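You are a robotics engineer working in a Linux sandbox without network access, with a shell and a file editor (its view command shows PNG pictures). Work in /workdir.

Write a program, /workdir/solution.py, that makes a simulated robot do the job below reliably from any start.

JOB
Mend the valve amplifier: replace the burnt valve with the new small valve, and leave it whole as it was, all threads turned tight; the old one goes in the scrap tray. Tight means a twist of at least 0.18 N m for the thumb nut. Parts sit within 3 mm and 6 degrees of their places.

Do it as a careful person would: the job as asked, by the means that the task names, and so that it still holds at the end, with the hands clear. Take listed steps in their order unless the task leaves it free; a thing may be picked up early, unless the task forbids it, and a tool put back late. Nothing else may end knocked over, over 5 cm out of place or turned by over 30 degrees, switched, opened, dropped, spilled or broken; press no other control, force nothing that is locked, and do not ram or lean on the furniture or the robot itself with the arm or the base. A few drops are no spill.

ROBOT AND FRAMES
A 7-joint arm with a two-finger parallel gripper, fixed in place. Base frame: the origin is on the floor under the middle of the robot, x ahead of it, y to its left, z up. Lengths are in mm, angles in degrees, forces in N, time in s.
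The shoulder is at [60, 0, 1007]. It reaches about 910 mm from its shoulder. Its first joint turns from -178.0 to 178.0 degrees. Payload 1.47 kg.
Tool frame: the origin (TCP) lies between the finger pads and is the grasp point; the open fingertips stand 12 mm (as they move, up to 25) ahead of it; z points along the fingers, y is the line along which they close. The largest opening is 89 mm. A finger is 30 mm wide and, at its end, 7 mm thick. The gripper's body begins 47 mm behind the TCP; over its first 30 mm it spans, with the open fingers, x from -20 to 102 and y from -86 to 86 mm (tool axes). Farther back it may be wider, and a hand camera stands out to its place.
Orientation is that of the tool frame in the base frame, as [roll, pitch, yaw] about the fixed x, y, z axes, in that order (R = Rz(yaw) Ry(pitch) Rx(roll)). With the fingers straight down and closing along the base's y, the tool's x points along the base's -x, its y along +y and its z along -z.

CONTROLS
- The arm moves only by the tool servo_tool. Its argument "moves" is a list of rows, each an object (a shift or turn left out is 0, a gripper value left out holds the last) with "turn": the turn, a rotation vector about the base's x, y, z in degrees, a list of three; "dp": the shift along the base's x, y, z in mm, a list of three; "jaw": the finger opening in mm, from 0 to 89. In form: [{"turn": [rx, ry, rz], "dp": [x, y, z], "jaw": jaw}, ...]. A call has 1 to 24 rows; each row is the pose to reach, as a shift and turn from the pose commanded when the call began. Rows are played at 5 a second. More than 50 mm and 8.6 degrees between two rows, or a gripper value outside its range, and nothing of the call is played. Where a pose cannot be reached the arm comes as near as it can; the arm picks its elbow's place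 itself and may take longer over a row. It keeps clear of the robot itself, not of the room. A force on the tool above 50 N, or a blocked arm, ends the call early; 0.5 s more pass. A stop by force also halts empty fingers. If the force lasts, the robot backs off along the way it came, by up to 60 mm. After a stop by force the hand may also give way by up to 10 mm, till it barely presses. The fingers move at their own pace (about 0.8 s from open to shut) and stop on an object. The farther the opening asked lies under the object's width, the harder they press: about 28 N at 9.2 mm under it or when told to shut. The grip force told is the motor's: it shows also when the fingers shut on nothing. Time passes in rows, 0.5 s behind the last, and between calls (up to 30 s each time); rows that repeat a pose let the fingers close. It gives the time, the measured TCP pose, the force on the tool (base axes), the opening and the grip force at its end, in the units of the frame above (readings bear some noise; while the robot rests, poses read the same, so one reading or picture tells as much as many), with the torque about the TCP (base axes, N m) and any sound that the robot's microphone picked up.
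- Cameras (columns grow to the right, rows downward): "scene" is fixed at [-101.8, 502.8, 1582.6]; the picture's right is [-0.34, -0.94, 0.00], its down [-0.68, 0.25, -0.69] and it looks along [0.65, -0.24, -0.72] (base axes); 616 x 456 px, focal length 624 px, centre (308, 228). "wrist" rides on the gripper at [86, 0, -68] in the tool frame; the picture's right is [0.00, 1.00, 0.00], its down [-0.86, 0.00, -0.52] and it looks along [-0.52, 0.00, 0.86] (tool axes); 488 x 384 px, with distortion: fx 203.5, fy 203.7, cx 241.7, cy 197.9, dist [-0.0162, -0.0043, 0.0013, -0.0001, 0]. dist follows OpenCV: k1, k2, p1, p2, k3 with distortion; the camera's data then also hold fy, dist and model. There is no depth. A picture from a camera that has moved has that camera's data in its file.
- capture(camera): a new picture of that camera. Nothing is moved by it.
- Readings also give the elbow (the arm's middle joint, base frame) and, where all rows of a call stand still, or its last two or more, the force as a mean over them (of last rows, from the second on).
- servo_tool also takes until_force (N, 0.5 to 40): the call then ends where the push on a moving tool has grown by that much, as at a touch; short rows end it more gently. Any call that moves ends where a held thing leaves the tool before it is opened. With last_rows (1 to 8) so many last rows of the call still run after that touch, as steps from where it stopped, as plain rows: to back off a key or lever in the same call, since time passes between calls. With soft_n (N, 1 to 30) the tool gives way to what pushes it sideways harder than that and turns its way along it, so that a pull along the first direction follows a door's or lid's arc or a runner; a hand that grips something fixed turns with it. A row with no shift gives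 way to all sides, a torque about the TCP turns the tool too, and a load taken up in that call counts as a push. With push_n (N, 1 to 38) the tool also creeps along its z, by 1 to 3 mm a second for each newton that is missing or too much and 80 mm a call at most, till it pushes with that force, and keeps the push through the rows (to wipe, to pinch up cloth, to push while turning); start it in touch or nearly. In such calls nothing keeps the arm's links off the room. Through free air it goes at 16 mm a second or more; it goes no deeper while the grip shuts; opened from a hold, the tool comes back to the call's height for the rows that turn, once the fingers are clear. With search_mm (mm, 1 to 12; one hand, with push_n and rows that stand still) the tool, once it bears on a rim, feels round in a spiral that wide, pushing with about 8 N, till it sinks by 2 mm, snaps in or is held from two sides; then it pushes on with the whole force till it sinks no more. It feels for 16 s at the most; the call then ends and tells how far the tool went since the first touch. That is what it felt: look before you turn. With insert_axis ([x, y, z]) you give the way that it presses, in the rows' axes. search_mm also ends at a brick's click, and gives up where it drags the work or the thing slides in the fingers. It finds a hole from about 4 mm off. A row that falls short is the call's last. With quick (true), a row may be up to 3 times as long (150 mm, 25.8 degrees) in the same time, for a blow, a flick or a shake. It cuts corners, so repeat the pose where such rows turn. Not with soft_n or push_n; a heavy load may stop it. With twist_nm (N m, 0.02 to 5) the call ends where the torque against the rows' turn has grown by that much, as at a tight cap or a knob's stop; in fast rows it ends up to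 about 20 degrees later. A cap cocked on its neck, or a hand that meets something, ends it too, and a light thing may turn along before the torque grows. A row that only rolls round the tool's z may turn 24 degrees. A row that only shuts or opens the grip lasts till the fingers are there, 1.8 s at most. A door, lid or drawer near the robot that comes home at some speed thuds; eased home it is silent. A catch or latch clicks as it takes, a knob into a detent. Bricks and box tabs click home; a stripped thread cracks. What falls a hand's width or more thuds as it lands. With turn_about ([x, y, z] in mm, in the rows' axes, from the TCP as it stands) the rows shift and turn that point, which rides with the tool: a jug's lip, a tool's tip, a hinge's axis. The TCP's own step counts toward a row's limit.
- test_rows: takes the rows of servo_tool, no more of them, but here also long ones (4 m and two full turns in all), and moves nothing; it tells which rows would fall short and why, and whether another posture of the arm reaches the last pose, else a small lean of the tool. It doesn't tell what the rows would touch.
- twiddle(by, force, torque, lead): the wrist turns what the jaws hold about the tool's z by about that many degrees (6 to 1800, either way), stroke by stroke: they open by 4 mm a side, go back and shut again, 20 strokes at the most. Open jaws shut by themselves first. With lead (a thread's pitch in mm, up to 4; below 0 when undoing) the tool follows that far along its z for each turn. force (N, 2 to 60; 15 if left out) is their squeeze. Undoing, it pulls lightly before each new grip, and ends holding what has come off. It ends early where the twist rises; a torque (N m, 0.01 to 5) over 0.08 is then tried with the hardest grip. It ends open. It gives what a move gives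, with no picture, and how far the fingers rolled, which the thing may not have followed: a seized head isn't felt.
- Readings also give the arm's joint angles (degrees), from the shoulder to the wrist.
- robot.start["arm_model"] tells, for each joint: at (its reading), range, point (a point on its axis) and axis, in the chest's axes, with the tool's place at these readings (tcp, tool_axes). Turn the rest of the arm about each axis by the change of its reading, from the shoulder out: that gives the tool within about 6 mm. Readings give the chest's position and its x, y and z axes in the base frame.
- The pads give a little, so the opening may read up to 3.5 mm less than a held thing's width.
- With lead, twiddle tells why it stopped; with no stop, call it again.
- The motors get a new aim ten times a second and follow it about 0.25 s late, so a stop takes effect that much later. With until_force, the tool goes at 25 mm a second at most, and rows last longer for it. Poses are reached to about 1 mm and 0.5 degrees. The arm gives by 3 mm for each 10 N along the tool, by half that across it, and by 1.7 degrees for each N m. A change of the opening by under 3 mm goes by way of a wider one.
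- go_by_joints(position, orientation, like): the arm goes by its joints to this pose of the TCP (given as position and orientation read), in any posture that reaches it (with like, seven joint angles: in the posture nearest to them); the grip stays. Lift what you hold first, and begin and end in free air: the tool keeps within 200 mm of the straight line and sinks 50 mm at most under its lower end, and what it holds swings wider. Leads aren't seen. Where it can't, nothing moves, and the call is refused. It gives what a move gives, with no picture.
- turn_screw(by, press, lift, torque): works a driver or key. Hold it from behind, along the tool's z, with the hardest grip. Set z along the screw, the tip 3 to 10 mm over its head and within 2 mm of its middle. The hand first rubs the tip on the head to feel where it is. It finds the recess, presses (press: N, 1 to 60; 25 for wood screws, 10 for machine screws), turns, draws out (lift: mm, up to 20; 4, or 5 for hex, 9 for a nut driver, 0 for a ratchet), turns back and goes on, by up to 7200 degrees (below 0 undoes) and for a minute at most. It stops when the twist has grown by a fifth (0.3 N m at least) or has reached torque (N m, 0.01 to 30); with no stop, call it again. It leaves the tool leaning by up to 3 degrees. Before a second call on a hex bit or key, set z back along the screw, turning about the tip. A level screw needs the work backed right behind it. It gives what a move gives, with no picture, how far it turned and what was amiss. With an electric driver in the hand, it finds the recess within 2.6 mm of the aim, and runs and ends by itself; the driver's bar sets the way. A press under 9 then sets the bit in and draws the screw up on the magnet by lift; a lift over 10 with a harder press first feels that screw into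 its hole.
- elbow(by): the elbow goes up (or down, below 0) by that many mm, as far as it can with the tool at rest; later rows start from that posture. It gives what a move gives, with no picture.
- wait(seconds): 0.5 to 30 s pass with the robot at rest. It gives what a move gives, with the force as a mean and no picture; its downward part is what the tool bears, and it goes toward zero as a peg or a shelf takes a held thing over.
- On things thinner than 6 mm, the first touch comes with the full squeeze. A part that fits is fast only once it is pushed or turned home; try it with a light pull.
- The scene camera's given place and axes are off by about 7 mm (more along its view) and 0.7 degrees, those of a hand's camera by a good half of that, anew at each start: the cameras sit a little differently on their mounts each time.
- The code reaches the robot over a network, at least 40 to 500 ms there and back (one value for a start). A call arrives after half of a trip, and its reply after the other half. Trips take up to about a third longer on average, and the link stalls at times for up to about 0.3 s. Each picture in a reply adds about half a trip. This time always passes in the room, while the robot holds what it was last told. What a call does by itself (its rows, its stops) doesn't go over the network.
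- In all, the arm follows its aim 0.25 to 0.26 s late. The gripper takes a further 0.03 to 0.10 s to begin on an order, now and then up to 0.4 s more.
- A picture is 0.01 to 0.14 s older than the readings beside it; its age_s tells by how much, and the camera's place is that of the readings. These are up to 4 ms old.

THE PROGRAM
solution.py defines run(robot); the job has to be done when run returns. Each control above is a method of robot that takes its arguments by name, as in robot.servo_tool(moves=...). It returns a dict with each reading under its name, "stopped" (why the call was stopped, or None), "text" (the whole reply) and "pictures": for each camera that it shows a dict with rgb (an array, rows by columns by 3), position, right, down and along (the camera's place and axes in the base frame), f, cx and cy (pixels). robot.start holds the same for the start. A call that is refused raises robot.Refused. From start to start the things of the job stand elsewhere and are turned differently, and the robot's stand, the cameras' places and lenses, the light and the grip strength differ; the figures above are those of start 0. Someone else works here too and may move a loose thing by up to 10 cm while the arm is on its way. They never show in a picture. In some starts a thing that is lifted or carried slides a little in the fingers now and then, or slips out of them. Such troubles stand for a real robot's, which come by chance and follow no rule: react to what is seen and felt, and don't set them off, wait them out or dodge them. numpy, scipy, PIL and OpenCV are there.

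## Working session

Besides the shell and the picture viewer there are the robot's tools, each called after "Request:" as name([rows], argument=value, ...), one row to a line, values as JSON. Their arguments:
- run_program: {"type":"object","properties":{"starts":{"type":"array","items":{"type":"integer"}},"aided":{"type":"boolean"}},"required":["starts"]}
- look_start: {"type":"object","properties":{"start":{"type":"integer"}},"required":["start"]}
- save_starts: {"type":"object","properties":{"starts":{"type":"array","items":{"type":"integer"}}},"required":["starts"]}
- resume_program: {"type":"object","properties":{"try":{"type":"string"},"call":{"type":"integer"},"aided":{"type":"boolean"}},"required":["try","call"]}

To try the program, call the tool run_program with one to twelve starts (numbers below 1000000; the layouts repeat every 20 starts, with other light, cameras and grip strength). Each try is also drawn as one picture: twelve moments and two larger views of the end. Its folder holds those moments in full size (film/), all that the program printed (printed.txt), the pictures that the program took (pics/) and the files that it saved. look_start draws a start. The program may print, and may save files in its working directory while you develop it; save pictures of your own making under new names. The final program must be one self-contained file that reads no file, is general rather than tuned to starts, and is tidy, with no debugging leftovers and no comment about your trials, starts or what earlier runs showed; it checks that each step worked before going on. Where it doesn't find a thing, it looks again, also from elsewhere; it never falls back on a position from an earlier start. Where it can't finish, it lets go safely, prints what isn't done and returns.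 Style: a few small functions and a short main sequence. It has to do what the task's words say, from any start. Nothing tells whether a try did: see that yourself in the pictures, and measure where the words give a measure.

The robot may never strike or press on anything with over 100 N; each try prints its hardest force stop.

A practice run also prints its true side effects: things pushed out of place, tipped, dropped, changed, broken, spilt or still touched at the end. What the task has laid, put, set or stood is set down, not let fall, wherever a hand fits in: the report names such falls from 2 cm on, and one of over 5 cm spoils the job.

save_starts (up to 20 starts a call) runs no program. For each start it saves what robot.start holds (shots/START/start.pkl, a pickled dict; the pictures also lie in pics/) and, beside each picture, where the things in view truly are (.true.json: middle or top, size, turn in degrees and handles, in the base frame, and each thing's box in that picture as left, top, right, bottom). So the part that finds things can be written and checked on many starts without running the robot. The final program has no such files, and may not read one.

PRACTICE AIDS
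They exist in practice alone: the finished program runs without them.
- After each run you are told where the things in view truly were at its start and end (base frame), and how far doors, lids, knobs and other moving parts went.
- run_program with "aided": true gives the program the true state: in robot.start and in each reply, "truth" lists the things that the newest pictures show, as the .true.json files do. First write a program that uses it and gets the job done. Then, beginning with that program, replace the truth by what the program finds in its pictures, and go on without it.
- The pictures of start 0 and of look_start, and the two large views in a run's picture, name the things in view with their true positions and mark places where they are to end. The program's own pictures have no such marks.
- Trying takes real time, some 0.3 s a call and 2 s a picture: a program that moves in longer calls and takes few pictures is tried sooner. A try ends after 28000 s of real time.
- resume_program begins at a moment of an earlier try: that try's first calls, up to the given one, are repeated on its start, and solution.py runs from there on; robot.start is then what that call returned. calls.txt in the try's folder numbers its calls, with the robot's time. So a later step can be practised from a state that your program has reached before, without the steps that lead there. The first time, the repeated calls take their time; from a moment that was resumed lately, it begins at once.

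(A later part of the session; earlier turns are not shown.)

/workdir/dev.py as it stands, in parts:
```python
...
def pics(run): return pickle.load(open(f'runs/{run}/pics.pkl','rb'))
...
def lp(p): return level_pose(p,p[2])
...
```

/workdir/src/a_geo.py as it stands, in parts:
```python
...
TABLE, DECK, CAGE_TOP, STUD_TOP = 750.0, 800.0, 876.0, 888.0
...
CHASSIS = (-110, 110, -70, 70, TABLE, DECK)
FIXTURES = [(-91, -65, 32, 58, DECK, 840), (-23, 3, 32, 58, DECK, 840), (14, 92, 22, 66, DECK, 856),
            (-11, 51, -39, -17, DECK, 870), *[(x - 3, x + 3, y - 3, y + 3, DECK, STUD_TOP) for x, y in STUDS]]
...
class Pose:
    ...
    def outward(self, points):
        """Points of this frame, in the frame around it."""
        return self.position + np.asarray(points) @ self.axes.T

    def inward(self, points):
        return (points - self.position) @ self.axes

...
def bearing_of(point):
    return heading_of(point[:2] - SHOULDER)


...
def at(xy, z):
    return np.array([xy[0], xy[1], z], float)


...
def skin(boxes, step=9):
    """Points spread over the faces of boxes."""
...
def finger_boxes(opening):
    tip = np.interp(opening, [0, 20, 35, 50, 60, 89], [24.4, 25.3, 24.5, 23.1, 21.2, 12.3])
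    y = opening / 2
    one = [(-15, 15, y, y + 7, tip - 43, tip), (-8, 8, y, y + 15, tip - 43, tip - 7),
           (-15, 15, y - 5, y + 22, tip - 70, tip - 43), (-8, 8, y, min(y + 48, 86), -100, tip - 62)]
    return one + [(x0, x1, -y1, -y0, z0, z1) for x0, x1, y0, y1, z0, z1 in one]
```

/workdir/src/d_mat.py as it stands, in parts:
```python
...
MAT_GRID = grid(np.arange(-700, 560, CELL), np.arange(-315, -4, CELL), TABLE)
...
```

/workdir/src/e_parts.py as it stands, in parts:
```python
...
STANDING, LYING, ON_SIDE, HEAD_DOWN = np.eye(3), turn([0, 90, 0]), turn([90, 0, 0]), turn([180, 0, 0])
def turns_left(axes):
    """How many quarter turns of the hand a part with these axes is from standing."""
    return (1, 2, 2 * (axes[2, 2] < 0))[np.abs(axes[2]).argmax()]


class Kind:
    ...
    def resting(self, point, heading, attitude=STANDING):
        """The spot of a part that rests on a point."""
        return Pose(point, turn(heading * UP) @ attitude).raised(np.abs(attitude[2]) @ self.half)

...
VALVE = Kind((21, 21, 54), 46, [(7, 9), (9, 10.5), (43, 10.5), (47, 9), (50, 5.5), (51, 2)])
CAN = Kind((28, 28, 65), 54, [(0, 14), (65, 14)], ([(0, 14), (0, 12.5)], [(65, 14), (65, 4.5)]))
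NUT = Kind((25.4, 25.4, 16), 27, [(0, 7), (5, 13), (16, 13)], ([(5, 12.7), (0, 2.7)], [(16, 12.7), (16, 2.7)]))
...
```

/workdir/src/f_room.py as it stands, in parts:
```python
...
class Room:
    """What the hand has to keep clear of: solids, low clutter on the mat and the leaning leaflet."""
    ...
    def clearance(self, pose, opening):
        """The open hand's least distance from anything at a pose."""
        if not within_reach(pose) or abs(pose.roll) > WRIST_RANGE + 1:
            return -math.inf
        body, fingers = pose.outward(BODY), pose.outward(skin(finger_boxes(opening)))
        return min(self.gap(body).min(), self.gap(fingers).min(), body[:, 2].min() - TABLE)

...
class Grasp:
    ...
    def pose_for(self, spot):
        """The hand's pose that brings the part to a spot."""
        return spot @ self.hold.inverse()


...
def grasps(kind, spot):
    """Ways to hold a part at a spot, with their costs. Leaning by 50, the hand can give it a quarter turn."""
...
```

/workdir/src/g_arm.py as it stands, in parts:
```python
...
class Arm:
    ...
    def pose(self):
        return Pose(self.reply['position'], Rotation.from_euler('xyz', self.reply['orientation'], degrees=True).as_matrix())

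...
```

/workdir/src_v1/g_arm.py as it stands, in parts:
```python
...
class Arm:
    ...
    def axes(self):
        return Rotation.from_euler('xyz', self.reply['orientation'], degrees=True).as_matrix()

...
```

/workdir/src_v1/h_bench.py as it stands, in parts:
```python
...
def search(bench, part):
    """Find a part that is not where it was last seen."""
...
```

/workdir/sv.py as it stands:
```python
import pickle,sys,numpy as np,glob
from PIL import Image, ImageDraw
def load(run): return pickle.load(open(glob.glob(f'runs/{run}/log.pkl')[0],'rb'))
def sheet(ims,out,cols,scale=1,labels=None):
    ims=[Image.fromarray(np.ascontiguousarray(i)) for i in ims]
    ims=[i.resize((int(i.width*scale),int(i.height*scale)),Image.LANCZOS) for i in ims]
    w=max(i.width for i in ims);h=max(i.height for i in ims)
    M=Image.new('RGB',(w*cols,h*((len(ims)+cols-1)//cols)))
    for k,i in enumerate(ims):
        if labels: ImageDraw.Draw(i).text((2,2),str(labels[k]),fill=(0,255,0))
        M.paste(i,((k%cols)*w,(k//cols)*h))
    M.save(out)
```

Request:
run_program(starts=[2,6,10,14,15,17,19,21], aided=true)

```text
start 2: the program ran to its end; ended at 3545 s after 1717 calls; force stops 0; side effects: va shield on the floor; va nut b on the floor; va nut a was dropped, not set down; va nut b was dropped, not set down; picture: runs/033_start2/film.png
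truly, at the start (base frame, mm): valve amplifier middle [488.0, 361.0, 819.0], turned -60.0 degrees; valve cage middle [464.0, 347.0, 838.0], turned -60.0 degrees; small valve middle [285.0, 540.0, 777.0], turned 94.0 degrees; shield can middle [444.0, 382.0, 833.0], turned -60.0 degrees; thumb nut middle [426.0, 413.0, 884.0], turned -60.0 degrees; thumb nut middle [502.0, 282.0, 884.0], turned -60.0 degrees; scrap top [627.0, 165.0, 754.0], turned -65.0 degrees
truly, at the end (base frame, mm): valve amplifier middle [488.0, 361.0, 819.0], turned -60.0 degrees; tall valve middle [464.0, 347.0, 838.0], turned -60.0 degrees; tall valve middle [484.0, 313.0, 838.0], turned -60.0 degrees; small valve middle [284.0, 582.0, 760.0], turned -121.0 degrees; thumb nut middle [258.0, 456.0, 758.0], turned -37.0 degrees; burnt valve middle [444.0, 382.0, 832.0], turned -60.0 degrees; scrap top [627.0, 165.0, 754.0], turned -65.0 degrees; scrap tray middle [627.0, 165.0, 764.0], turned -65.0 degrees; amplifier leaflet middle [643.0, 532.0, 883.0], turned -49.0 degrees; valve holder middle [317.0, 459.0, 762.0], turned -26.0 degrees
truly, parts that move: disc write button slides from 0 (shut) to 2 (open) mm: -0 at the start, -0 to -0 on the way, -0 at the end; disc writer lid turns from 0 (shut) to 100 (open) degrees: -0 at the start, -0 to -0 on the way, -0 at the end
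no room on the mat.
Trouble: there is no room on the mat.
Trouble: there is no room on the mat.
Trouble: there is no room on the mat.
Trouble: there is no room on the mat.
thumb nut False; Trouble: the shield can is not to be found.
Trouble: the shield can is not to be found.
Trouble: the shield can is not to be found.
Trouble: the shield can is not to be found.
Trouble: the shield can is not to be found.
Trouble: the shield can is not to be found.
Trouble: the shield can is not to be found.
Trouble: the shield can is not to be found.
shield can False; Trouble: there is no room on the mat.
Trouble: there is no room on the mat.
Trouble: there is no room on the mat.
Trouble: there is no room on the mat.
Trouble: there is no room on the mat.
Trouble: there is no room on the mat.
Trouble: there is no room on the mat.
Trouble: there is no room on the mat.
thumb nut False; Trouble: the fingers met something over the new valve.
Trouble: the fingers met something over the new valve.
Trouble: the fingers met something over the new valve.
Trouble: the arm fell short: stopped in row 1: the arm was blocked (forearm on something outside); the commanded pose is now the measured one.
Trouble: the fingers met something over the new valve.
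Trouble: the arm fell short: stopped in row 1: the arm was blocked; the commanded pose is now the measured one.
Trouble: the fingers met something over the new valve.
Trouble: the arm fell short: stopped in row 1: the arm was blocked (forearm on something outside); the commanded pose is now the measured one.
new valve False; Trouble: there is no room on the mat.
Trouble: there is no room on the mat.
Trouble: there is no room on the mat.
Trouble: there is no room on the mat.
Trouble: there is no room on the mat.
Trouble: there is no room on the mat.
Trouble: there is no room on the mat.
Trouble: there is no room on the mat.
Trouble: the shield can is not to be found.
Trouble: there is no room on the mat.
Trouble: there is no room on the mat.
Trouble: there is no room on the mat.
Trouble: there is no room on the mat.
Trouble: there is no room on the mat.
Trouble: there is no room on the mat.
Trouble: there is no room on the mat.
Trouble: the cage is not to be found.
Trouble: the cage is not to be found.
Trouble: the cage is not to be found.
Trouble: the cage is not to be found.
Trouble: the cage is not to be found.
Trouble: the cage is not to be found.
Trouble: the cage is not to be found.
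Trouble: the cage is not to be found.
cage False;

start 6: the program ran to its end; ended at 1628 s after 856 calls; force stops 0; side effects: va shield on the floor; picture: runs/033_start6/film.png
truly, at the start (base frame, mm): valve amplifier middle [357.0, -460.0, 819.0], turned -136.0 degrees; valve cage middle [338.0, -440.0, 838.0], turned -136.0 degrees; tall valve middle [338.0, -440.0, 838.0], turned -136.0 degrees; tall valve middle [309.0, -468.0, 838.0], turned -136.0 degrees; small valve middle [592.0, -405.0, 760.0], turned -138.0 degrees; shield can middle [366.0, -412.0, 833.0], turned -136.0 degrees; thumb nut middle [392.0, -387.0, 884.0], turned -136.0 degrees; thumb nut middle [283.0, -493.0, 884.0], turned -136.0 degrees; scrap top [223.0, -711.0, 754.0], turned -164.0 degrees; valve holder middle [543.0, -347.0, 762.0], turned -137.0 degrees; orange patch lead middle [683.0, -20.0, 754.0]
truly, at the end (base frame, mm): valve amplifier middle [357.0, -460.0, 819.0], turned -136.0 degrees; valve cage middle [86.0, -612.0, 788.0], turned -107.0 degrees; tall valve middle [338.0, -440.0, 838.0], turned -136.0 degrees; tall valve middle [309.0, -468.0, 838.0], turned -136.0 degrees; small valve middle [468.0, -231.0, 777.0], turned -109.0 degrees; shield can middle [744.0, 922.0, 14.0], turned 73.0 degrees; thumb nut middle [647.0, -268.0, 758.0], turned -10.0 degrees; thumb nut middle [196.0, -654.0, 763.0], turned 96.0 degrees; burnt valve middle [366.0, -412.0, 832.0], turned -136.0 degrees; scrap top [223.0, -712.0, 754.0], turned -164.0 degrees; amplifier leaflet middle [568.0, -595.0, 883.0], turned -138.0 degrees; scrap tray middle [223.0, -712.0, 764.0], turned -164.0 degrees; valve holder middle [543.0, -347.0, 762.0], turned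 -137.0 degrees
truly, parts that move: disc writer lid turns from 0 (shut) to 100 (open) degrees: -0 at the start, -0 to -0 on the way, -0 at the end; disc write button slides from 0 (shut) to 2 (open) mm: -0 at the start, -0 to -0 on the way, -0 at the end
Trouble: the arm fell short: out of reach.
Trouble: the thumb nut is not between the fingers.
Trouble: the arm fell short: out of reach.
Trouble: the arm fell short: out of reach.
Trouble: the arm fell short: out of reach.
Trouble: the arm fell short: out of reach.
Trouble: the arm fell short: out of reach.
Trouble: the arm fell short: out of reach.
Trouble: the arm fell short: out of reach.
Trouble: there is no room on the mat.
Trouble: there is no room on the mat.
Trouble: there is no room on the mat.
Trouble: there is no room on the mat.
Trouble: there is no room on the mat.
Trouble: there is no room on the mat.
Trouble: there is no room on the mat.
Trouble: there is no room on the mat.
shield can False; thumb nut True; Trouble: the arm fell short: out of reach.
Trouble: the arm fell short: out of reach.
Trouble: the arm fell short: out of reach.
Trouble: the arm fell short: out of reach.
Trouble: the arm fell short: out of reach.
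Trouble: the arm fell short: out of reach.
Trouble: the arm fell short: out of reach.
new valve True; Trouble: the arm fell short: out of reach.
Trouble: the arm fell short: out of reach.
Trouble: the arm fell short: out of reach.
Trouble: the arm fell short: out of reach.
Trouble: the arm fell short: out of reach.
Trouble: the arm fell short: out of reach.
Trouble: the arm fell short: out of reach.
Trouble: the arm fell short: out of reach.
Trouble: the arm fell short: out of reach.
Trouble: the arm fell short: out of reach.
Trouble: the arm fell short: out of reach.
Trouble: the arm fell short: out of reach.
Trouble: the arm fell short: out of reach.
Trouble: the arm fell short: out of reach.
Trouble: the arm fell short: out of reach.
Trouble: the arm fell short: out of reach.
Trouble: the arm fell short: out of reach.
Trouble: the arm fell short: out of reach.
Trouble: the arm fell short: out of reach.
Trouble: the arm fell short: out of reach.
Trouble: the arm fell short: out of reach.
Trouble: the arm fell short: out of reach.
Trouble: the arm fell short: out of reach.
Trouble: the arm fell short: out of reach.

start 10: the program ran to its end; ended at 1871 s after 963 calls; force stops 0; side effects: va shield on the floor; va nut a on the floor; va valve broken; picture: runs/033_start10/film.png
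truly, at the start (base frame, mm): valve amplifier middle [622.0, 11.0, 819.0], turned -95.0 degrees; valve cage middle [594.0, 13.0, 838.0], turned -95.0 degrees; small valve middle [735.0, -67.0, 777.0], turned -83.0 degrees; shield can middle [597.0, 53.0, 833.0], turned -95.0 degrees; thumb nut middle [600.0, 89.0, 884.0], turned -95.0 degrees; thumb nut middle [587.0, -62.0, 884.0], turned -95.0 degrees; scrap top [733.0, -233.0, 754.0], turned -113.0 degrees
truly, at the end (base frame, mm): valve amplifier middle [621.0, 11.0, 819.0], turned -95.0 degrees; valve cage middle [587.0, 323.0, 788.0], turned -93.0 degrees; tall valve middle [593.0, 13.0, 838.0], turned -95.0 degrees; tall valve middle [590.0, -27.0, 838.0], turned -95.0 degrees; small valve middle [7504.0, 1400.0, -59980.0], turned 22.0 degrees; shield can middle [615.0, -318.0, 14.0], turned -121.0 degrees; thumb nut middle [244.0, 424.0, 8.0], turned 180.0 degrees; thumb nut middle [611.0, -204.0, 758.0], turned 12.0 degrees; burnt valve middle [597.0, 53.0, 832.0], turned -95.0 degrees; scrap top [733.0, -233.0, 754.0], turned -113.0 degrees; orange patch lead middle [598.0, 518.0, 754.0]; orange jack plug middle [697.0, 494.0, 757.0], turned -90.0 degrees; orange jack plug middle [697.0, 542.0, 757.0], turned -90.0 degrees; valve holder middle [760.0, 163.0, 762.0], turned -74.0 degrees
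truly, parts that move: disc write button slides from 0 (shut) to 2 (open) mm: -0 at the start, -0 to -0 on the way, -0 at the end
Trouble: there is no room on the mat.
Trouble: there is no room on the mat.
Trouble: there is no room on the mat.
Trouble: there is no room on the mat.
Trouble: there is no room on the mat.
Trouble: there is no room on the mat.
Trouble: there is no room on the mat.
Trouble: there is no room on the mat.
thumb nut False; Trouble: the shield can is not to be found.
Trouble: the shield can is not to be found.
Trouble: the shield can is not between the fingers.
Trouble: the shield can is not between the fingers.
Trouble: the shield can is not between the fingers.
Trouble: the shield can is not between the fingers.
Trouble: the shield can is not to be found.
Trouble: the shield can is not between the fingers.
shield can False; thumb nut True; Trouble: there is no room on the mat.
Trouble: there is no room on the mat.
Trouble: there is no room on the mat.
Trouble: there is no room on the mat.
Trouble: there is no room on the mat.
Trouble: there is no room on the mat.
Trouble: there is no room on the mat.
Trouble: there is no room on the mat.
new valve False; Trouble: the thumb nut is not to be found.
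Trouble: there is no room on the mat.
Trouble: there is no room on the mat.
Trouble: there is no room on the mat.
Trouble: there is no room on the mat.
Trouble: there is no room on the mat.
Trouble: there is no room on the mat.
Trouble: there is no room on the mat.
Trouble: the shield can is not between the fingers.
Trouble: there is no room on the mat.
Trouble: there is no room on the mat.
Trouble: there is no room on the mat.
Trouble: there is no room on the mat.
Trouble: there is no room on the mat.
Trouble: there is no room on the mat.
Trouble: there is no room on the mat.
cage True;

start 14: the program ran to its end; ended at 3719 s after 1670 calls; force stops 0; side effects: none; picture: runs/033_start14/film.png
truly, at the start (base frame, mm): valve amplifier middle [532.0, 444.0, 819.0], turned 2.0 degrees; valve cage middle [532.0, 416.0, 838.0], turned 2.0 degrees; tall valve middle [532.0, 416.0, 838.0], turned 2.0 degrees; tall valve middle [572.0, 417.0, 838.0], turned 2.0 degrees; small valve middle [375.0, 508.0, 777.0], turned -7.0 degrees; shield can middle [492.0, 414.0, 833.0], turned 2.0 degrees; thumb nut middle [456.0, 413.0, 884.0], turned 2.0 degrees; thumb nut middle [608.0, 418.0, 884.0], turned 2.0 degrees; scrap top [734.0, 320.0, 754.0], turned -70.0 degrees
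truly, at the end (base frame, mm): valve amplifier middle [532.0, 444.0, 819.0], turned 2.0 degrees; valve cage middle [641.0, 261.0, 775.0], turned -65.0 degrees; tall valve middle [532.0, 416.0, 838.0], turned 2.0 degrees; tall valve middle [572.0, 417.0, 838.0], turned 2.0 degrees; small valve middle [324.0, 518.0, 777.0], turned 145.0 degrees; shield can middle [179.0, 108.0, 60.0], turned 146.0 degrees; thumb nut middle [546.0, 296.0, 758.0], turned 134.0 degrees; thumb nut middle [281.0, 504.0, 758.0], turned 124.0 degrees; burnt valve middle [492.0, 414.0, 832.0], turned 2.0 degrees; scrap top [736.0, 321.0, 754.0], turned -70.0 degrees; orange patch lead middle [56.0, 789.0, 754.0]; orange jack plug middle [143.0, 842.0, 757.0], turned -45.0 degrees; orange jack plug middle [109.0, 876.0, 757.0], turned -45.0 degrees; valve holder middle [385.0, 682.0, 762.0], turned -48.0 degrees
truly, parts that move: disc write button slides from 0 (shut) to 2 (open) mm: -0 at the start, -0 to -0 on the way, -0 at the end; black disc case lid turns from 0 (shut) to 170 (open) degrees: -0 at the start, -0 to -0 on the way, -0 at the end
thumb nut True; shield can True; Trouble: there is no room on the mat.
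Trouble: there is no room on the mat.
Trouble: there is no room on the mat.
Trouble: there is no room on the mat.
Trouble: there is no room on the mat.
Trouble: there is no room on the mat.
Trouble: there is no room on the mat.
Trouble: there is no room on the mat.
thumb nut False; new valve True; Trouble: there is no room on the mat.
Trouble: there is no room on the mat.
Trouble: there is no room on the mat.
Trouble: there is no room on the mat.
Trouble: there is no room on the mat.
Trouble: there is no room on the mat.
Trouble: there is no room on the mat.
Trouble: there is no room on the mat.
thumb nut False; Trouble: the shield can is not to be found.
Trouble: the shield can is not to be found.
Trouble: the shield can is not to be found.
Trouble: the shield can is not to be found.
Trouble: the shield can is not to be found.
Trouble: the shield can is not to be found.
Trouble: the shield can is not to be found.
Trouble: the shield can is not to be found.
shield can False; Trouble: the cage is not between the fingers.
Trouble: the cage is not to be found.
Trouble: the cage is not to be found.
Trouble: the cage is not to be found.
Trouble: the cage is not to be found.
Trouble: the cage is not to be found.
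Trouble: the cage is not to be found.
Trouble: the cage is not to be found.
cage False;

start 15: the program ran to its end; ended at 3115 s after 1474 calls; force stops 0; side effects: va shield on the floor; va nut a was dropped, not set down; va nut b was dropped, not set down; picture: runs/033_start15/film.png
truly, at the start (base frame, mm): valve amplifier middle [457.0, 405.0, 819.0], turned -36.0 degrees; valve cage middle [441.0, 382.0, 838.0], turned -36.0 degrees; tall valve middle [441.0, 382.0, 838.0], turned -36.0 degrees; small valve middle [322.0, 587.0, 777.0], turned 176.0 degrees; shield can middle [408.0, 406.0, 833.0], turned -36.0 degrees; thumb nut middle [379.0, 427.0, 884.0], turned -36.0 degrees; thumb nut middle [502.0, 337.0, 884.0], turned -36.0 degrees; scrap top [632.0, 269.0, 754.0], turned -38.0 degrees
truly, at the end (base frame, mm): valve amplifier middle [457.0, 405.0, 819.0], turned -36.0 degrees; valve cage middle [605.0, 218.0, 789.0], turned -39.0 degrees; tall valve middle [441.0, 382.0, 838.0], turned -36.0 degrees; small valve middle [155.0, 616.0, 777.0], turned -56.0 degrees; thumb nut middle [164.0, 525.0, 758.0], turned 108.0 degrees; thumb nut middle [636.0, 98.0, 763.0], turned 47.0 degrees; burnt valve middle [408.0, 406.0, 832.0], turned -36.0 degrees; scrap top [651.0, 291.0, 754.0], turned -39.0 degrees; scrap tray middle [651.0, 291.0, 764.0], turned -39.0 degrees; ink pad middle [908.0, 378.0, 758.0], turned -45.0 degrees; amplifier leaflet middle [584.0, 631.0, 883.0], turned -46.0 degrees
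truly, parts that move: black disc case lid turns from 0 (shut) to 170 (open) degrees: -0 at the start, -0 to -0 on the way, -0 at the end
Trouble: there is no room on the mat.
Trouble: there is no room on the mat.
Trouble: there is no room on the mat.
Trouble: there is no room on the mat.
Trouble: there is no room on the mat.
Trouble: there is no room on the mat.
Trouble: there is no room on the mat.
Trouble: there is no room on the mat.
thumb nut False; Trouble: the shield can is not to be found.
Trouble: the shield can is not to be found.
Trouble: the shield can is not between the fingers.
Trouble: the shield can is not to be found.
Trouble: the shield can is not between the fingers.
Trouble: nothing took the weight of the shield can.
Trouble: nothing took the weight of the shield can.
Trouble: nothing took the weight of the shield can.
shield can False; Trouble: there is no room on the mat.
Trouble: there is no room on the mat.
Trouble: there is no room on the mat.
Trouble: there is no room on the mat.
Trouble: there is no room on the mat.
Trouble: there is no room on the mat.
Trouble: there is no room on the mat.
Trouble: there is no room on the mat.
thumb nut False; new valve True; thumb nut True; Trouble: the shield can is not to be found.
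Trouble: the shield can is not to be found.
Trouble: the shield can is not to be found.
Trouble: the shield can is not to be found.
Trouble: the shield can is not to be found.
Trouble: the shield can is not to be found.
Trouble: the shield can is not to be found.
Trouble: the shield can is not to be found.
Trouble: the cage is not between the fingers.
Trouble: the cage is not between the fingers.
Trouble: the cage is not between the fingers.
Trouble: the cage is not between the fingers.
Trouble: the cage is not between the fingers.
Trouble: the cage is not between the fingers.
Trouble: the cage is not between the fingers.
Trouble: the cage is not between the fingers.
cage False;

start 17: the program ran to its end; ended at 1079 s after 519 calls; force stops 0; side effects: none; picture: runs/033_start17/film.png
truly, at the start (base frame, mm): valve amplifier middle [576.0, -50.0, 819.0], turned -95.0 degrees; valve cage middle [548.0, -48.0, 838.0], turned -95.0 degrees; small valve middle [633.0, 174.0, 777.0], turned 32.0 degrees; shield can middle [551.0, -8.0, 833.0], turned -95.0 degrees; thumb nut middle [554.0, 28.0, 884.0], turned -95.0 degrees; thumb nut middle [542.0, -124.0, 884.0], turned -95.0 degrees; scrap top [657.0, -337.0, 754.0], turned -111.0 degrees
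truly, at the end (base frame, mm): valve amplifier middle [576.0, -50.0, 819.0], turned -95.0 degrees; valve cage middle [558.0, 332.0, 788.0], turned -7.0 degrees; tall valve middle [548.0, -48.0, 838.0], turned -95.0 degrees; tall valve middle [545.0, -88.0, 838.0], turned -95.0 degrees; small valve middle [475.0, 208.0, 761.0], turned -54.0 degrees; thumb nut middle [618.0, 264.0, 758.0], turned 71.0 degrees; thumb nut middle [505.0, -243.0, 758.0], turned 16.0 degrees; burnt valve middle [551.0, -8.0, 832.0], turned -95.0 degrees; scrap top [657.0, -337.0, 754.0], turned -111.0 degrees; valve holder middle [568.0, 124.0, 762.0], turned -94.0 degrees; amplifier leaflet middle [817.0, 0.0, 883.0], turned -93.0 degrees
truly, parts that move: disc write button slides from 0 (shut) to 2 (open) mm: -0 at the start, -0 to -0 on the way, -0 at the end
Trouble: there is no room on the mat.
Trouble: there is no room on the mat.
Trouble: there is no room on the mat.
Trouble: there is no room on the mat.
Trouble: there is no room on the mat.
Trouble: there is no room on the mat.
Trouble: there is no room on the mat.
Trouble: there is no room on the mat.
thumb nut False; Trouble: the thumb nut slipped out of the fingers.
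Trouble: there is no room on the mat.
Trouble: there is no room on the mat.
Trouble: there is no room on the mat.
Trouble: there is no room on the mat.
Trouble: there is no room on the mat.
Trouble: there is no room on the mat.
Trouble: there is no room on the mat.
Trouble: there is no room on the mat.
shield can False; thumb nut True; Trouble: the arm fell short: out of reach.
Trouble: the arm fell short: out of reach.
Trouble: the arm fell short: out of reach.
Trouble: the arm fell short: out of reach.
Trouble: the arm fell short: out of reach.
Trouble: the arm fell short: out of reach.
Trouble: the arm fell short: out of reach.
Trouble: the arm fell short: out of reach.
new valve False; Trouble: the arm fell short: out of reach.
Trouble: the arm fell short: out of reach.
Trouble: the arm fell short: out of reach.
Trouble: the arm fell short: out of reach.
Trouble: the arm fell short: out of reach.
Trouble: the arm fell short: out of reach.
Trouble: the arm fell short: out of reach.
Trouble: the arm fell short: out of reach.
Trouble: the arm fell short: out of reach.
Trouble: the arm fell short: out of reach.
Trouble: the arm fell short: out of reach.
Trouble: the arm fell short: out of reach.
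Trouble: the arm fell short: out of reach.
Trouble: the arm fell short: out of reach.
Trouble: the arm fell short: out of reach.
Trouble: the arm fell short: out of reach.
Trouble: the arm fell short: out of reach.
Trouble: the arm fell short: out of reach.
Trouble: the arm fell short: out of reach.
Trouble: the arm fell short: out of reach.
Trouble: the arm fell short: out of reach.
Trouble: the arm fell short: out of reach.
Trouble: the arm fell short: out of reach.
Trouble: the arm fell short: out of reach.

start 19: the program ran to its end; ended at 1355 s after 603 calls; force stops 0; side effects: none; picture: runs/033_start19/film.png
truly, at the start (base frame, mm): valve amplifier middle [387.0, 407.0, 819.0], turned -1.0 degrees; valve cage middle [387.0, 379.0, 838.0], turned -1.0 degrees; tall valve middle [387.0, 379.0, 838.0], turned -1.0 degrees; tall valve middle [427.0, 379.0, 838.0], turned -1.0 degrees; small valve middle [232.0, 578.0, 777.0], turned -166.0 degrees; shield can middle [347.0, 380.0, 833.0], turned -1.0 degrees; thumb nut middle [311.0, 380.0, 884.0], turned -1.0 degrees; thumb nut middle [463.0, 378.0, 884.0], turned -1.0 degrees; scrap top [604.0, 250.0, 754.0], turned -19.0 degrees
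truly, at the end (base frame, mm): valve amplifier middle [387.0, 407.0, 819.0], turned -1.0 degrees; valve cage middle [207.0, 527.0, 788.0], turned 15.0 degrees; tall valve middle [387.0, 379.0, 838.0], turned -1.0 degrees; tall valve middle [427.0, 378.0, 838.0], turned -1.0 degrees; small valve middle [451.0, 246.0, 777.0], turned -51.0 degrees; shield can middle [70.0, 646.0, 782.0], turned 94.0 degrees; thumb nut middle [171.0, 636.0, 758.0], turned 109.0 degrees; thumb nut middle [393.0, 231.0, 758.0], turned -113.0 degrees; burnt valve middle [347.0, 379.0, 832.0], turned -1.0 degrees; scrap top [604.0, 250.0, 754.0], turned -19.0 degrees; valve holder middle [313.0, 665.0, 762.0], turned -25.0 degrees; orange patch lead middle [-50.0, 754.0, 754.0]; orange jack plug middle [37.0, 806.0, 757.0], turned -45.0 degrees; orange jack plug middle [3.0, 840.0, 757.0], turned -45.0 degrees
truly, parts that move: disc write button slides from 0 (shut) to 2 (open) mm: -0 at the start, -0 to -0 on the way, -0 at the end
thumb nut True; shield can True; Trouble: there is no room on the mat.
Trouble: there is no room on the mat.
Trouble: there is no room on the mat.
Trouble: there is no room on the mat.
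Trouble: there is no room on the mat.
Trouble: there is no room on the mat.
Trouble: there is no room on the mat.
Trouble: there is no room on the mat.
thumb nut False; new valve True; thumb nut True; shield can True; cage True;

start 21: the program ran to its end; ended at 6208 s after 2625 calls; force stops 0; side effects: none; picture: runs/033_start21/film.png
truly, at the start (base frame, mm): valve amplifier middle [418.0, 350.0, 819.0], turned -52.0 degrees; valve cage middle [396.0, 332.0, 838.0], turned -52.0 degrees; small valve middle [519.0, 475.0, 777.0], turned 48.0 degrees; shield can middle [371.0, 364.0, 833.0], turned -52.0 degrees; thumb nut middle [349.0, 392.0, 884.0], turned -52.0 degrees; thumb nut middle [443.0, 273.0, 884.0], turned -52.0 degrees; scrap top [573.0, 187.0, 754.0], turned -84.0 degrees
truly, at the end (base frame, mm): valve amplifier middle [418.0, 350.0, 819.0], turned -52.0 degrees; valve cage middle [208.0, 600.0, 775.0], turned -122.0 degrees; tall valve middle [396.0, 332.0, 838.0], turned -52.0 degrees; tall valve middle [420.0, 301.0, 838.0], turned -52.0 degrees; small valve middle [611.0, 316.0, 777.0], turned 74.0 degrees; shield can middle [261.0, 402.0, 764.0], turned -27.0 degrees; thumb nut middle [221.0, 477.0, 758.0], turned 146.0 degrees; thumb nut middle [259.0, 581.0, 758.0], turned -74.0 degrees; burnt valve middle [371.0, 364.0, 832.0], turned -52.0 degrees; scrap top [573.0, 187.0, 754.0], turned -84.0 degrees; scrap tray middle [573.0, 187.0, 764.0], turned -84.0 degrees; valve holder middle [455.0, 521.0, 762.0], turned -25.0 degrees; amplifier leaflet middle [604.0, 590.0, 883.0], turned -45.0 degrees
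truly, parts that move: disc write button slides from 0 (shut) to 2 (open) mm: -0 at the start, -0 to -0 on the way, -0 at the end; white disc case lid turns from 0 (shut) to 170 (open) degrees: -0 at the start, -0 to -0 on the way, -0 at the end; disc writer lid turns from 0 (shut) to 100 (open) degrees: -0 at the start, -0 to -0 on the way, -0 at the end
Trouble: there is no room on the mat.
Trouble: there is no room on the mat.
Trouble: there is no room on the mat.
Trouble: there is no room on the mat.
Trouble: there is no room on the mat.
Trouble: there is no room on the mat.
Trouble: there is no room on the mat.
Trouble: there is no room on the mat.
thumb nut False; Trouble: something is in the way of the shield can.
shield can True; Trouble: the thumb nut does not stay upright.
Trouble: the thumb nut does not stay upright.
Trouble: the thumb nut does not stay upright.
Trouble: the thumb nut does not stay upright.
Trouble: the thumb nut does not stay upright.
Trouble: the thumb nut does not stay upright.
Trouble: the thumb nut does not stay upright.
Trouble: the thumb nut does not stay upright.
thumb nut False; new valve True; Trouble: the thumb nut is not to be found.
Trouble: the thumb nut is not to be found.
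Trouble: the thumb nut is not to be found.
Trouble: the thumb nut is not to be found.
Trouble: the thumb nut is not to be found.
Trouble: the thumb nut is not to be found.
Trouble: the thumb nut is not to be found.
Trouble: the thumb nut is not to be found.
Trouble: there is no room on the mat.
Trouble: there is no room on the mat.
Trouble: there is no room on the mat.
Trouble: there is no room on the mat.
Trouble: there is no room on the mat.
Trouble: there is no room on the mat.
Trouble: there is no room on the mat.
Trouble: there is no room on the mat.
Trouble: the cage is not to be found.
Trouble: the cage is not to be found.
Trouble: the cage is not to be found.
Trouble: the cage is not to be found.
Trouble: the cage is not to be found.
Trouble: the cage is not to be found.
Trouble: the cage is not to be found.
Trouble: the cage is not to be found.
cage False;
```

```bash
cd /workdir; cat > ev2.py <<'EOF'
"""per drop: what followed"""
import sys,glob,re
want=sys.argv[2]; N=int(sys.argv[3]) if len(sys.argv)>3 else 8
for d in sorted(glob.glob(f'runs/{sys.argv[1]}*'),key=lambda d:int(d.split('start')[1])):
    out=None; n=0; truth=''
    for l in list(open(d+'/log.txt'))+['  # DROPPED end']:
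        m=re.match(r'(\d+) (\S*) ',l)
        if m: n=m.group(1)
        if ' PIC ' in l: truth=l
        if l.startswith('  #'):
            w=l.split()[1:]
            if w[0]=='DROPPED':
                if out and want in out[0]: print(d[9:],'; '.join(out[:N]))
                out=[f'@{n} '+' '.join(w[-2:])]
            elif out and w[0] not in ('amp','hold'):
                t=' '.join(w).replace('thumb ','').replace('shield ','').replace(' valve','')
                if w[0] in('inspect','cage'): t=re.sub(r'\[[^]]*\] ','',t,1)
                if w[0]=='park': t=re.sub(r'\] \[[^]]*\]',']',t,1)
                t=re.sub(r'(\d\d)\.\d',r'\1',t).replace('0.00','0').replace('1.00','1').replace('-0 ','0 ')
                if w[0] in ('closer','cage'):
                    c=[float(x) for x in re.search(r'\[([^]]*)\]',t).group(1).split()]
                    near=[x for x in re.findall(r'\w+\[[^]]*\]',truth) if sum((float(a)-b)**2 for a,b in zip(x.split('[')[1].split()[:2],c))<40**2]
                    t+=' T='+','.join(near)
                if w[0]=='TROUBLE': t=f'<{n} {t[8:44]}>'
                if not (w[0]=='TROUBLE' and out[-1].split()[1:]==t.split()[1:]): out.append(t)
EOF
python3 ev2.py 033 nut 8 | cut -c1-560
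```

```text
start2 @246 nut 27.3; inspect [179 519 762] [-0.79 0.62 0] 0.12; inspect [279 613 762] [0.87 -0.50 0] 0.49; closer [279 613 762] [0.87 -0.48 0] 0.55 3 T=nut[279 613 763 -118 90]; grasp nut [270 618 777] -100 -1 45 False; park [199 496 762] [-1 0 0]; down nut [-0.29 0.40 -0.34]; inspect [199 496 762] [0.78 -0.63 0] 0.51
start2 @956 nut -24.7; inspect [353 344 762] [0.98 -0.19 0] 0.14; inspect [330 270 758] [0 0 -1] 0.68; closer [331 270 758] [0 0 -1] 0.56 4 T=nut[331 270 758 -116 180]; grasp nut [321 270 779] -46 -0.64 45 False; <988 there is no room on the mat>; inspect [285 540 777] [0 0 1] 0.62; closer [285 540 777] [0 0 1] 0.67 4 T=valve[285 540 777 94 0]
start6 @510 nut 38.7; inspect [199 -598 762] [0.82 0.57 0] 0.13; inspect [197 -654 762] [-1 -0.03 0] 0.33; inspect [94 -608 838] [-0.34 -0.94 0] 0.25; inspect [88 -627 838] [-0.29 -0.96 0] 0.32; inspect [195 -653 758] [0 0 -1] 0.30; inspect [94 -609 838] [-0.34 -0.94 0] 0.25; inspect [76 -621 838] [-0.89 0.45 0] 0.28
start10 @243 nut 48.6; inspect [670 230 762] [-0.14 0.99 0] 0.13; inspect [697 210 762] [0.99 0.12 0] 0.40; closer [698 211 762] [1 0 0] 0.47 4 T=nut[698 212 763 89 90]; grasp nut [687 211 777] -18 -1 45 False; park [535 170 762] [-1 0 0]; down nut [-0.67 0.74 -0.24]; inspect [534 170 762] [-0.74 0.67 0] 0.42
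start10 @781 nut 40.7; inspect [611 -204 758] [0 0 1] 0.64; inspect [610 -203 758] [0 0 1] 0.68; closer [611 -204 758] [0 0 1] 0.56 4 T=nut[611 -204 758 12 0]; inspect [734 -67 777] [0 0 1] 0.58; closer [734 -67 777] [0 0 1] 0.60 4 T=valve[735 -67 777 -83 0]; grasp new [734 -67 806] 5.70 -1 41 True
start14 @249 nut 42.0; inspect [572 303 758] [0 0 1] 0.65; inspect [572 303 758] [0 0 1] 0.66; closer [572 303 758] [0 0 1] 0.58 4 T=nut[572 303 758 153 0]; inspect [225 616 782] [0 0 1] 0.55; closer [225 615 782] [0 0 1] 0.50 4 T=can[225 616 782 75 0]; grasp can [225 615 804] -0.01 -1 48 True
start14 @389 nut -32.9; inspect [287 568 762] [-0.90 0.44 0] 0.13; inspect [263 505 758] [0 0 -1] 0.51; closer [263 505 758] [0 0 -1] 0.43 4 T=nut[262 505 758 117 180]; grasp nut [265 496 779] 37 -0.64 45 False; <422 there is no room on the mat>; inspect [375 507 777] [0 0 1] 0.62; closer [375 507 777] [0 0 1] 0.61 4 T=valve[375 508 777 -7 0]
start14 @524 nut 35.1; inspect [553 268 762] [0.16 0.99 0] 0.10; inspect [609 330 758] [0 0 1] 0.72; closer [609 330 758] [0 0 -1] 0.56 4 T=nut[609 331 758 38 180]; grasp nut [609 330 777] -106 -1 45 False; park [551 292 758] [0 0 -1]; down nut [0.20 -0.12 -0.80]; inspect [551 292 758] [0 0 -1] 0.68
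start15 @253 nut -32.0; inspect [161 622 762] [-0.97 -0.26 0] 0.16; inspect [149 570 758] [0 0 -1] 0.64; closer [150 569 758] [0 0 -1] 0.56 4 T=nut[150 569 758 -136 180]; grasp nut [140 569 779] -82 -0.64 45 False; <285 there is no room on the mat>; inspect [278 429 782] [0 0 1] 0.59; closer [278 429 782] [0 0 1] 0.50 4 T=can[278 429 782 63 0]
start15 @776 nut 53.1; inspect [604 126 762] [-0.99 -0.10 0] 0.47; closer [605 126 762] [-0.99 -0.16 0] 0.44 4 T=nut[605 126 763 99 90]; grasp nut [594 124 777] -4.12 -1 45 False; park [595 123 762] [-1 0 0]; down nut [-0.39 -0.03 -0.44]; inspect [605 128 762] [0.37 -0.93 0] 0.43; closer [604 128 762] [0.44 -0.90 0] 0.42 3 T=nut[605 127 763 23 90]
start15 @963 nut -39.7; inspect [163 525 758] [0 0 1] 0.59; inspect [163 525 758] [0 0 1] 0.62; closer [163 525 758] [0 0 1] 0.54 4 T=nut[164 525 758 108 0]; inspect [473 350 884] [-0.80 0.60 0] 0.24; inspect [507 376 870] [0.73 0.68 0] 0.14; inspect [655 110 764] [0.81 0.59 0] 0.20; inspect [526 426 870] [-0.84 0.54 0] 0.18
start17 @264 nut 23.0; inspect [499 246 762] [0.91 -0.42 0] 0.11; inspect [561 254 758] [0 0 -1] 0.54; closer [561 254 758] [0 0 -1] 0.51 4 T=nut[562 255 758 130 180]; grasp nut [563 245 782] 79 -0.64 45 False; <299 there is no room on the mat>; <300 the nut slipped out of the fingers>; inspect [478 -348 782] [0 0 1] 0.53
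start17 @395 nut -44.2; inspect [503 -241 758] [0 0 1] 0.65; inspect [503 -242 758] [0 0 1] 0.66; closer [504 -243 758] [0 0 1] 0.58 4 T=nut[505 -243 758 16 0]; inspect [631 173 777] [0 0 1] 0.67; closer [632 173 777] [0 0 1] 0.67 4 T=valve[633 174 777 32 0]; grasp new [632 173 796] -1.84 -1 41 True
start19 @261 nut -30.4; inspect [123 552 758] [0 0 -1] 0.47; inspect [124 553 758] [0 0 1] 0.58; closer [125 553 758] [0 0 1] 0.52 4 T=nut[126 554 758 169 0]; inspect [38 626 782] [0 0 1] 0.59; closer [39 626 782] [0 0 1] 0.54 4 T=can[40 626 782 91 0]; grasp can [39 626 804] -1.90 -1 48 True
start19 @347 nut -41.1; inspect [446 266 762] [-0.99 -0.10 0] 0.10; inspect [394 213 758] [0 0 1] 0.70; closer [394 213 758] [0 0 -1] 0.61 4 T=nut[395 213 758 139 180]; grasp nut [384 213 779] -33 -0.64 45 False; <380 there is no room on the mat>; inspect [231 577 777] [0 0 1] 0.65; closer [231 577 777] [0 0 1] 0.66 4 T=valve[232 578 777 -166 0]
start19 @501 nut 32.7; inspect [170 634 758] [0 0 1] 0.65; inspect [170 634 758] [0 0 1] 0.63; closer [170 635 758] [0 0 1] 0.56 4 T=nut[171 636 758 109 0]; inspect [66 607 782] [0 0 1] 0.57; closer [66 607 782] [0 0 1] 0.53 4 T=can[68 608 782 92 0]; grasp can [66 607 804] 0.63 -1 48 True
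start21 @260 nut -18.6; inspect [235 504 762] [-0.93 0.37 0] 0.15; inspect [192 460 758] [0 0 -1] 0.55; closer [192 460 758] [0 0 -1] 0.47 4 T=nut[192 461 758 161 180]; grasp nut [195 451 779] 31 -0.64 45 False; <293 there is no room on the mat>; inspect [340 555 782] [0 0 1] 0.49; closer [341 555 782] [0 0 1] 0.46 4 T=can[340 556 782 -117 0]
start21 @440 nut 41.3; inspect [232 585 762] [0.99 0.14 0] 0.18; inspect [323 597 762] [-0.05 -1 0] 0.56; closer [323 594 758] [0 0 -1] 0.52 4 T=nut[322 595 758 166 180]; grasp nut [323 594 777] 38 -1 45 False; park [256 583 758] [0 0 -1]; down nut [1.22 -0.92 -0.50]; inspect [257 582 758] [0 0 -1] 0.55/workdir/ev2.py:17: DeprecationWarning: 'count' is passed as positional argument
  if w[0] in('inspect','cage'): t=re.sub(r'\[[^]]*\] ','',t,1)
/workdir/ev2.py:18: DeprecationWarning: 'count' is passed as positional argument
  if w[0]=='park': t=re.sub(r'\] \[[^]]*\]',']',t,1)
```

```bash
cd /workdir && sed -i 's/,t,1)/,t,count=1)/' ev2.py && cat > u12.py <<'EOF'
from dev import *
e=pics('033_start19')[-1]; amp,mat=lp(e['amp']),lp(e['mat'])
room=Room(mat,np.zeros(MAT_GRID.shape[:2],bool),[(amp,[CHASSIS]+FIXTURES)],-8)
P=at((394,213),TABLE)
for kind,name,att in ((NUT,'nut',LYING),(NUT,'nut',HEAD_DOWN),(CAN,'can',LYING),(CAN,'can',HEAD_DOWN),(VALVE,'valve',LYING)):
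    spot=kind.resting(P,bearing_of(P),att); print(name,turns_left(att))
    for cost,g in grasps(kind,spot):
        if g.opening-g.width>10:
            lean=np.degrees(np.arccos(-g.pose.axes[2,2]))
            if lean>45:
                after=kind.resting(P,bearing_of(P),g.attitude); p=g.pose_for(after)
                print(f'  cost {cost:.0f} roll {g.pose.roll:.0f} lean {lean:.0f} tcp',spot.inward(g.pose.position),'turns',turns_left(g.attitude),f'clear {room.clearance(g.pose,g.opening):.1f} after {room.clearance(p,g.opening):.1f} roll {p.roll:.0f} finger low',(p.outward(skin(finger_boxes(g.width)))[:,2].min()-TABLE).round(1))
EOF
python3 u12.py
```

```text
nut 1
  cost 56 roll 0 lean 50 tcp [-16.9  -0.  -16.5] turns 1 clear 39.9 after 39.9 roll 0 finger low 2.0
  cost 66 roll 0 lean 50 tcp [-19.9  -0.  -16.5] turns 1 clear 42.9 after 42.9 roll 0 finger low 5.0
  cost 63 roll 0 lean 50 tcp [-16.9   0.  -11. ] turns 1 clear 39.9 after 39.9 roll 0 finger low 2.0
  cost 72 roll 0 lean 50 tcp [-19.9   0.  -11. ] turns 1 clear 42.9 after 42.9 roll 0 finger low 5.0
  cost -4 roll -180 lean 50 tcp [-16.9   0.   16.5] turns 0 clear -inf after 3.1 roll 0 finger low -4.3
  cost 6 roll -180 lean 50 tcp [-19.9   0.   16.5] turns 0 clear -inf after 3.1 roll 0 finger low -4.3
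  cost 3 roll -180 lean 50 tcp [-16.9  -0.   11. ] turns 0 clear -inf after -2.4 roll 0 finger low -9.8
  cost 12 roll -180 lean 50 tcp [-19.9  -0.   11. ] turns 0 clear -inf after -2.4 roll 0 finger low -9.8
nut 2
  cost 60 roll 0 lean 50 tcp [ -9.5   0.  -21.6] turns 1 clear 39.9 after 0.8 roll 0 finger low -6.6
  cost 69 roll 0 lean 50 tcp [ -9.5   0.  -24.6] turns 1 clear 42.9 after 0.8 roll 0 finger low -6.6
  cost 120 roll -91 lean 50 tcp [ -0.   -9.5 -21.6] turns 2 clear -0.4 after 39.9 roll 0 finger low 2.0
  cost 129 roll -91 lean 50 tcp [ -0.   -9.5 -24.6] turns 2 clear -0.4 after 42.9 roll 0 finger low 5.0
  cost 60 roll -180 lean 50 tcp [  9.5  -0.  -21.6] turns 1 clear -inf after 0.8 roll 0 finger low -6.6
  cost 69 roll -180 lean 50 tcp [  9.5  -0.  -24.6] turns 1 clear -inf after 0.8 roll 0 finger low -6.6
  cost 120 roll 91 lean 50 tcp [  0.    9.5 -21.6] turns 2 clear 39.9 after 39.9 roll 0 finger low 2.0
  cost 129 roll 91 lean 50 tcp [  0.    9.5 -24.6] turns 2 clear 42.9 after 42.9 roll 0 finger low 5.0
can 1
  cost 56 roll 0 lean 50 tcp [-17.   -0.  -16.5] turns 1 clear 41.3 after 41.3 roll 0 finger low 3.5
  cost 66 roll 0 lean 50 tcp [-18.6  -0.  -16.5] turns 1 clear 42.9 after 42.9 roll 0 finger low 5.1
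  cost 63 roll 0 lean 50 tcp [-17.    0.   -3.5] turns 1 clear 41.3 after 41.3 roll 0 finger low 3.5
  cost 72 roll 0 lean 50 tcp [-18.6   0.   -3.5] turns 1 clear 42.9 after 42.9 roll 0 finger low 5.1
  cost -4 roll -180 lean 50 tcp [-17.    0.   16.5] turns 0 clear -inf after 27.6 roll 0 finger low 20.3
  cost 6 roll -180 lean 50 tcp [-18.6   0.   16.5] turns 0 clear -inf after 27.6 roll 0 finger low 20.3
  cost 3 roll -180 lean 50 tcp [-17.   -0.    3.5] turns 0 clear -inf after 14.6 roll 0 finger low 7.3
  cost 12 roll -180 lean 50 tcp [-18.6  -0.    3.5] turns 0 clear -inf after 14.6 roll 0 finger low 7.3
can 2
  cost 60 roll 0 lean 50 tcp [-17.    0.  -15.6] turns 1 clear 58.4 after 9.6 roll 0 finger low 2.3
  cost 69 roll 0 lean 50 tcp [-17.    0.  -18.6] turns 1 clear 61.4 after 9.6 roll 0 finger low 2.3
  cost 120 roll -92 lean 50 tcp [  0.  -17.  -15.6] turns 2 clear 3.1 after 58.4 roll 0 finger low 20.6
  cost 129 roll -92 lean 50 tcp [  0.  -17.  -18.6] turns 2 clear 3.3 after 61.4 roll 0 finger low 23.6
  cost 60 roll -180 lean 50 tcp [ 17.   -0.  -15.6] turns 1 clear -inf after 9.6 roll 0 finger low 2.3
  cost 69 roll -180 lean 50 tcp [ 17.   -0.  -18.6] turns 1 clear -inf after 9.6 roll 0 finger low 2.3
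  cost 120 roll 92 lean 50 tcp [ -0.   17.  -15.6] turns 2 clear 58.4 after 58.4 roll 0 finger low 20.6
  cost 129 roll 92 lean 50 tcp [ -0.   17.  -18.6] turns 2 clear 61.4 after 61.4 roll 0 finger low 23.6
valve 1
  cost 56 roll 0 lean 50 tcp [-19.1  -0.  -16.5] turns 1 clear 39.9 after 39.9 roll 0 finger low 1.8
  cost 66 roll 0 lean 50 tcp [-22.1  -0.  -16.5] turns 1 clear 42.9 after 42.9 roll 0 finger low 4.8
  cost 63 roll 0 lean 50 tcp [-19.1   0.   -3.5] turns 1 clear 39.9 after 39.9 roll 0 finger low 1.8
  cost 72 roll 0 lean 50 tcp [-22.1   0.   -3.5] turns 1 clear 42.9 after 42.9 roll 0 finger low 4.8
  cost -4 roll -180 lean 50 tcp [-19.1   0.   16.5] turns 0 clear -inf after 22.1 roll 0 finger low 14.5
  cost 6 roll -180 lean 50 tcp [-22.1   0.   16.5] turns 0 clear -inf after 22.1 roll 0 finger low 14.5
  cost 3 roll -180 lean 50 tcp [-19.1  -0.    3.5] turns 0 clear -inf after 9.1 roll 0 finger low 1.5
  cost 12 roll -180 lean 50 tcp [-22.1  -0.    3.5] turns 0 clear -inf after 9.1 roll 0 finger low 1.5
```

```bash
cd /workdir && for r in 033_start6 033_start17 033_start2; do echo $r; grep "out of reach\|blocked" runs/$r/log.txt | grep -v TROUBLE | sed 's/ F\[[^]]*\] T[^ ]* w[^ ]*//; s/out of reach, approached as far as the arm can//; s/upright_grasp>plan_grasp>locate>//; s/look_from>travel>//' | awk 'NR<=6 || NR%9==0' | cut -c1-270; done
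```

```text
033_start6
73 make_ready>inspect_round>close_views>glide t157 [517.4 -211.2 928.9] J[-175 -71 96 50 52 132 -29] : row 4 (row 4: joint 1 at its end (1 is at the shoulder); short by 10.0 mm and 1.0 degrees)
320 drop>places_to_look>views_around>glide t606 [620.5 -314.7 999.8] J[-175 -64 89 56 68 104 26] : row 12 (row 12: joint 1 at its end (1 is at the shoulder); short by 8.0 mm and 4.0 degrees)
330 drop>places_to_look>views_around>glide t623 [621.2 -314.2 999.4] J[-175 -62 93 56 64 101 25] : row 12 (row 12: joint 1 at its end (1 is at the shoulder); short by 6.0 mm and 2.0 degrees)
340 drop>places_to_look>views_around>glide t639 [619.4 -315.2 999.5] J[-175 -63 92 55 66 103 26] : row 12 (row 12: joint 1 at its end (1 is at the shoulder); short by 8.0 mm and 4.0 degrees)
350 drop>places_to_look>views_around>glide t656 [618.5 -315.6 999.0] J[-175 -62 92 56 65 102 26] : row 12 (row 12: joint 1 at its end (1 is at the shoulder); short by 9.0 mm and 4.0 degrees)
360 drop>places_to_look>views_around>glide t672 [621.2 -313.6 1001.1] J[-175 -63 90 56 66 103 24] : row 12 (row 12: joint 1 at its end (1 is at the shoulder); short by 6.0 mm and 3.0 degrees)
726 inspect_round>close_views>glide t1433 [485.1 -238.7 937.5] J[-175 -69 95 57 49 131 -32] : row 5 (row 5: joint 1 at its end (1 is at the shoulder); short by 24.0 mm and 0.0 degrees)
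776 drop>places_to_look>views_around>glide t1517 [618.3 -315.7 1000.2] J[-175 -63 91 56 66 103 26] : row 12 (row 12: joint 1 at its end (1 is at the shoulder); short by 8.0 mm and 4.0 degrees)
833 drop>places_to_look>sweep>glide t1606 [480.5 -437.6 1002.5] J[-175 -55 92 79 55 88 1] : row 1 (row 1: joint 1 at its end (1 is at the shoulder); short by 14.0 mm and 0.0 degrees)
850 drop>inspect_cage>views_around>glide t1623 [327.3 -476.8 1005.7] J[-175 -45 89 94 44 82 26] : row 1 (row 1: joint 1 at its end (1 is at the shoulder); short by 9.0 mm and 2.0 degrees)
033_start17
477 upright_grasp>park>set_down>lower>carry t1003 [518.9 238.7 851.3] J[175 -79 -90 70 102 -94 -122] : row 11 (row 11: joint 1, 6 at its end (1 is at the shoulder); short by 1.0 mm and 8.0 degrees)
480 free_hand>park>set_down>lower>carry t1008 [517.5 238.3 868.7] J[175 -77 -90 69 104 -95 -122] : row 1 (row 1: joint 1, 6 at its end (1 is at the shoulder); short by 2.0 mm and 3.0 degrees)
483 free_hand>park>set_down>lower>carry t1013 [516.5 237.5 885.2] J[175 -74 -90 69 106 -95 -123] : row 1 (row 1: joint 1, 6 at its end (1 is at the shoulder); short by 2.0 mm and 3.0 degrees)
486 free_hand>park>set_down>lower>carry t1017 [514.9 236.2 903.5] J[175 -71 -91 68 109 -95 -124] : row 1 (row 1: joint 1, 6 at its end (1 is at the shoulder); short by 2.0 mm and 3.0 degrees)
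489 free_hand>park>set_down>lower>carry t1022 [513.2 234.3 921.8] J[175 -68 -94 67 113 -94 -125] : row 1 (row 1: joint 1, 6 at its end (1 is at the shoulder); short by 3.0 mm and 4.0 degrees)
490 free_hand>park>set_down>lower>carry>lift t1024 [511.7 232.9 936.6] J[175 -65 -95 66 116 -95 -126] : row 9 (row 9: joint 1, 6 at its end (1 is at the shoulder); short by 4.0 mm and 0.0 degrees)
496 drop>inspect_round>close_views>glide t1034 [506.7 228.2 975.1] J[175 -60 -97 64 121 -95 -128] : row 1 (row 1: joint 1, 6 at its end (1 is at the shoulder); short by 11.0 mm and 3.0 degrees) | heard: thud
505 free_hand>park>set_down>lower>carry>lift t1053 [596.9 -172.3 1019.1] J[152 -59 -117 26 124 -95 -163] : row 9 (row 9: joint 6 at its end (1 is at the shoulder); short by 4.0 mm and 1.0 degrees)
514 free_hand>park>set_down>lower>carry>lift t1071 [560.3 79.8 1039.6] J[174 -46 -133 47 143 -95 -86] : row 5 (row 5: joint 1, 6 at its end (1 is at the shoulder); short by 4.0 mm and 0.0 degrees)
033_start2
1067 upright_grasp>take>close_on>glide t1998 [308.7 581.0 789.4] J[8 76 65 85 -17 52 -89] the forearm leant on something, up to 30 N | stopped in row 23: the arm was blocked; the commanded pose is now the measured one
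1079 upright_grasp>take>close_on>glide t2031 [306.1 579.5 789.9] J[9 76 65 84 -16 53 -90] the forearm leant on something, up to 21 N | stopped in row 23: the arm was blocked; the commanded pose is now the measured one
1091 upright_grasp>take>close_on>glide t2064 [309.1 579.7 787.1] J[9 75 65 84 -16 53 -90] the forearm leant on something, up to 37 N | stopped in row 23: the arm was blocked (forearm on something outside); the commanded pose is now the measured one
1127 upright_grasp>take>close_on>settle t2147 [305.3 574.8 785.8] J[8 73 63 87 -13 50 -92] the forearm leant on something, up to 50 N | hardest press of base, trunk or arm so far: 43 N | stopped in row 1: the arm was blocked (forearm on something outside); the commanded
1139 upright_grasp>take>close_on>glide t2180 [302.2 573.8 786.4] J[9 72 62 87 -11 51 -93] the forearm leant on something, up to 37 N | hardest press of base, trunk or arm so far: 43 N | stopped in row 23: the arm was blocked; the commanded pose is now the measured one
1153 upright_grasp>take>close_on>settle t2214 [306.4 574.6 785.3] J[8 70 61 90 -9 47 -93] the forearm leant on something, up to 40 N | hardest press of base, trunk or arm so far: 43 N | stopped in row 1: the arm was blocked; the commanded pose is now the measured one
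```

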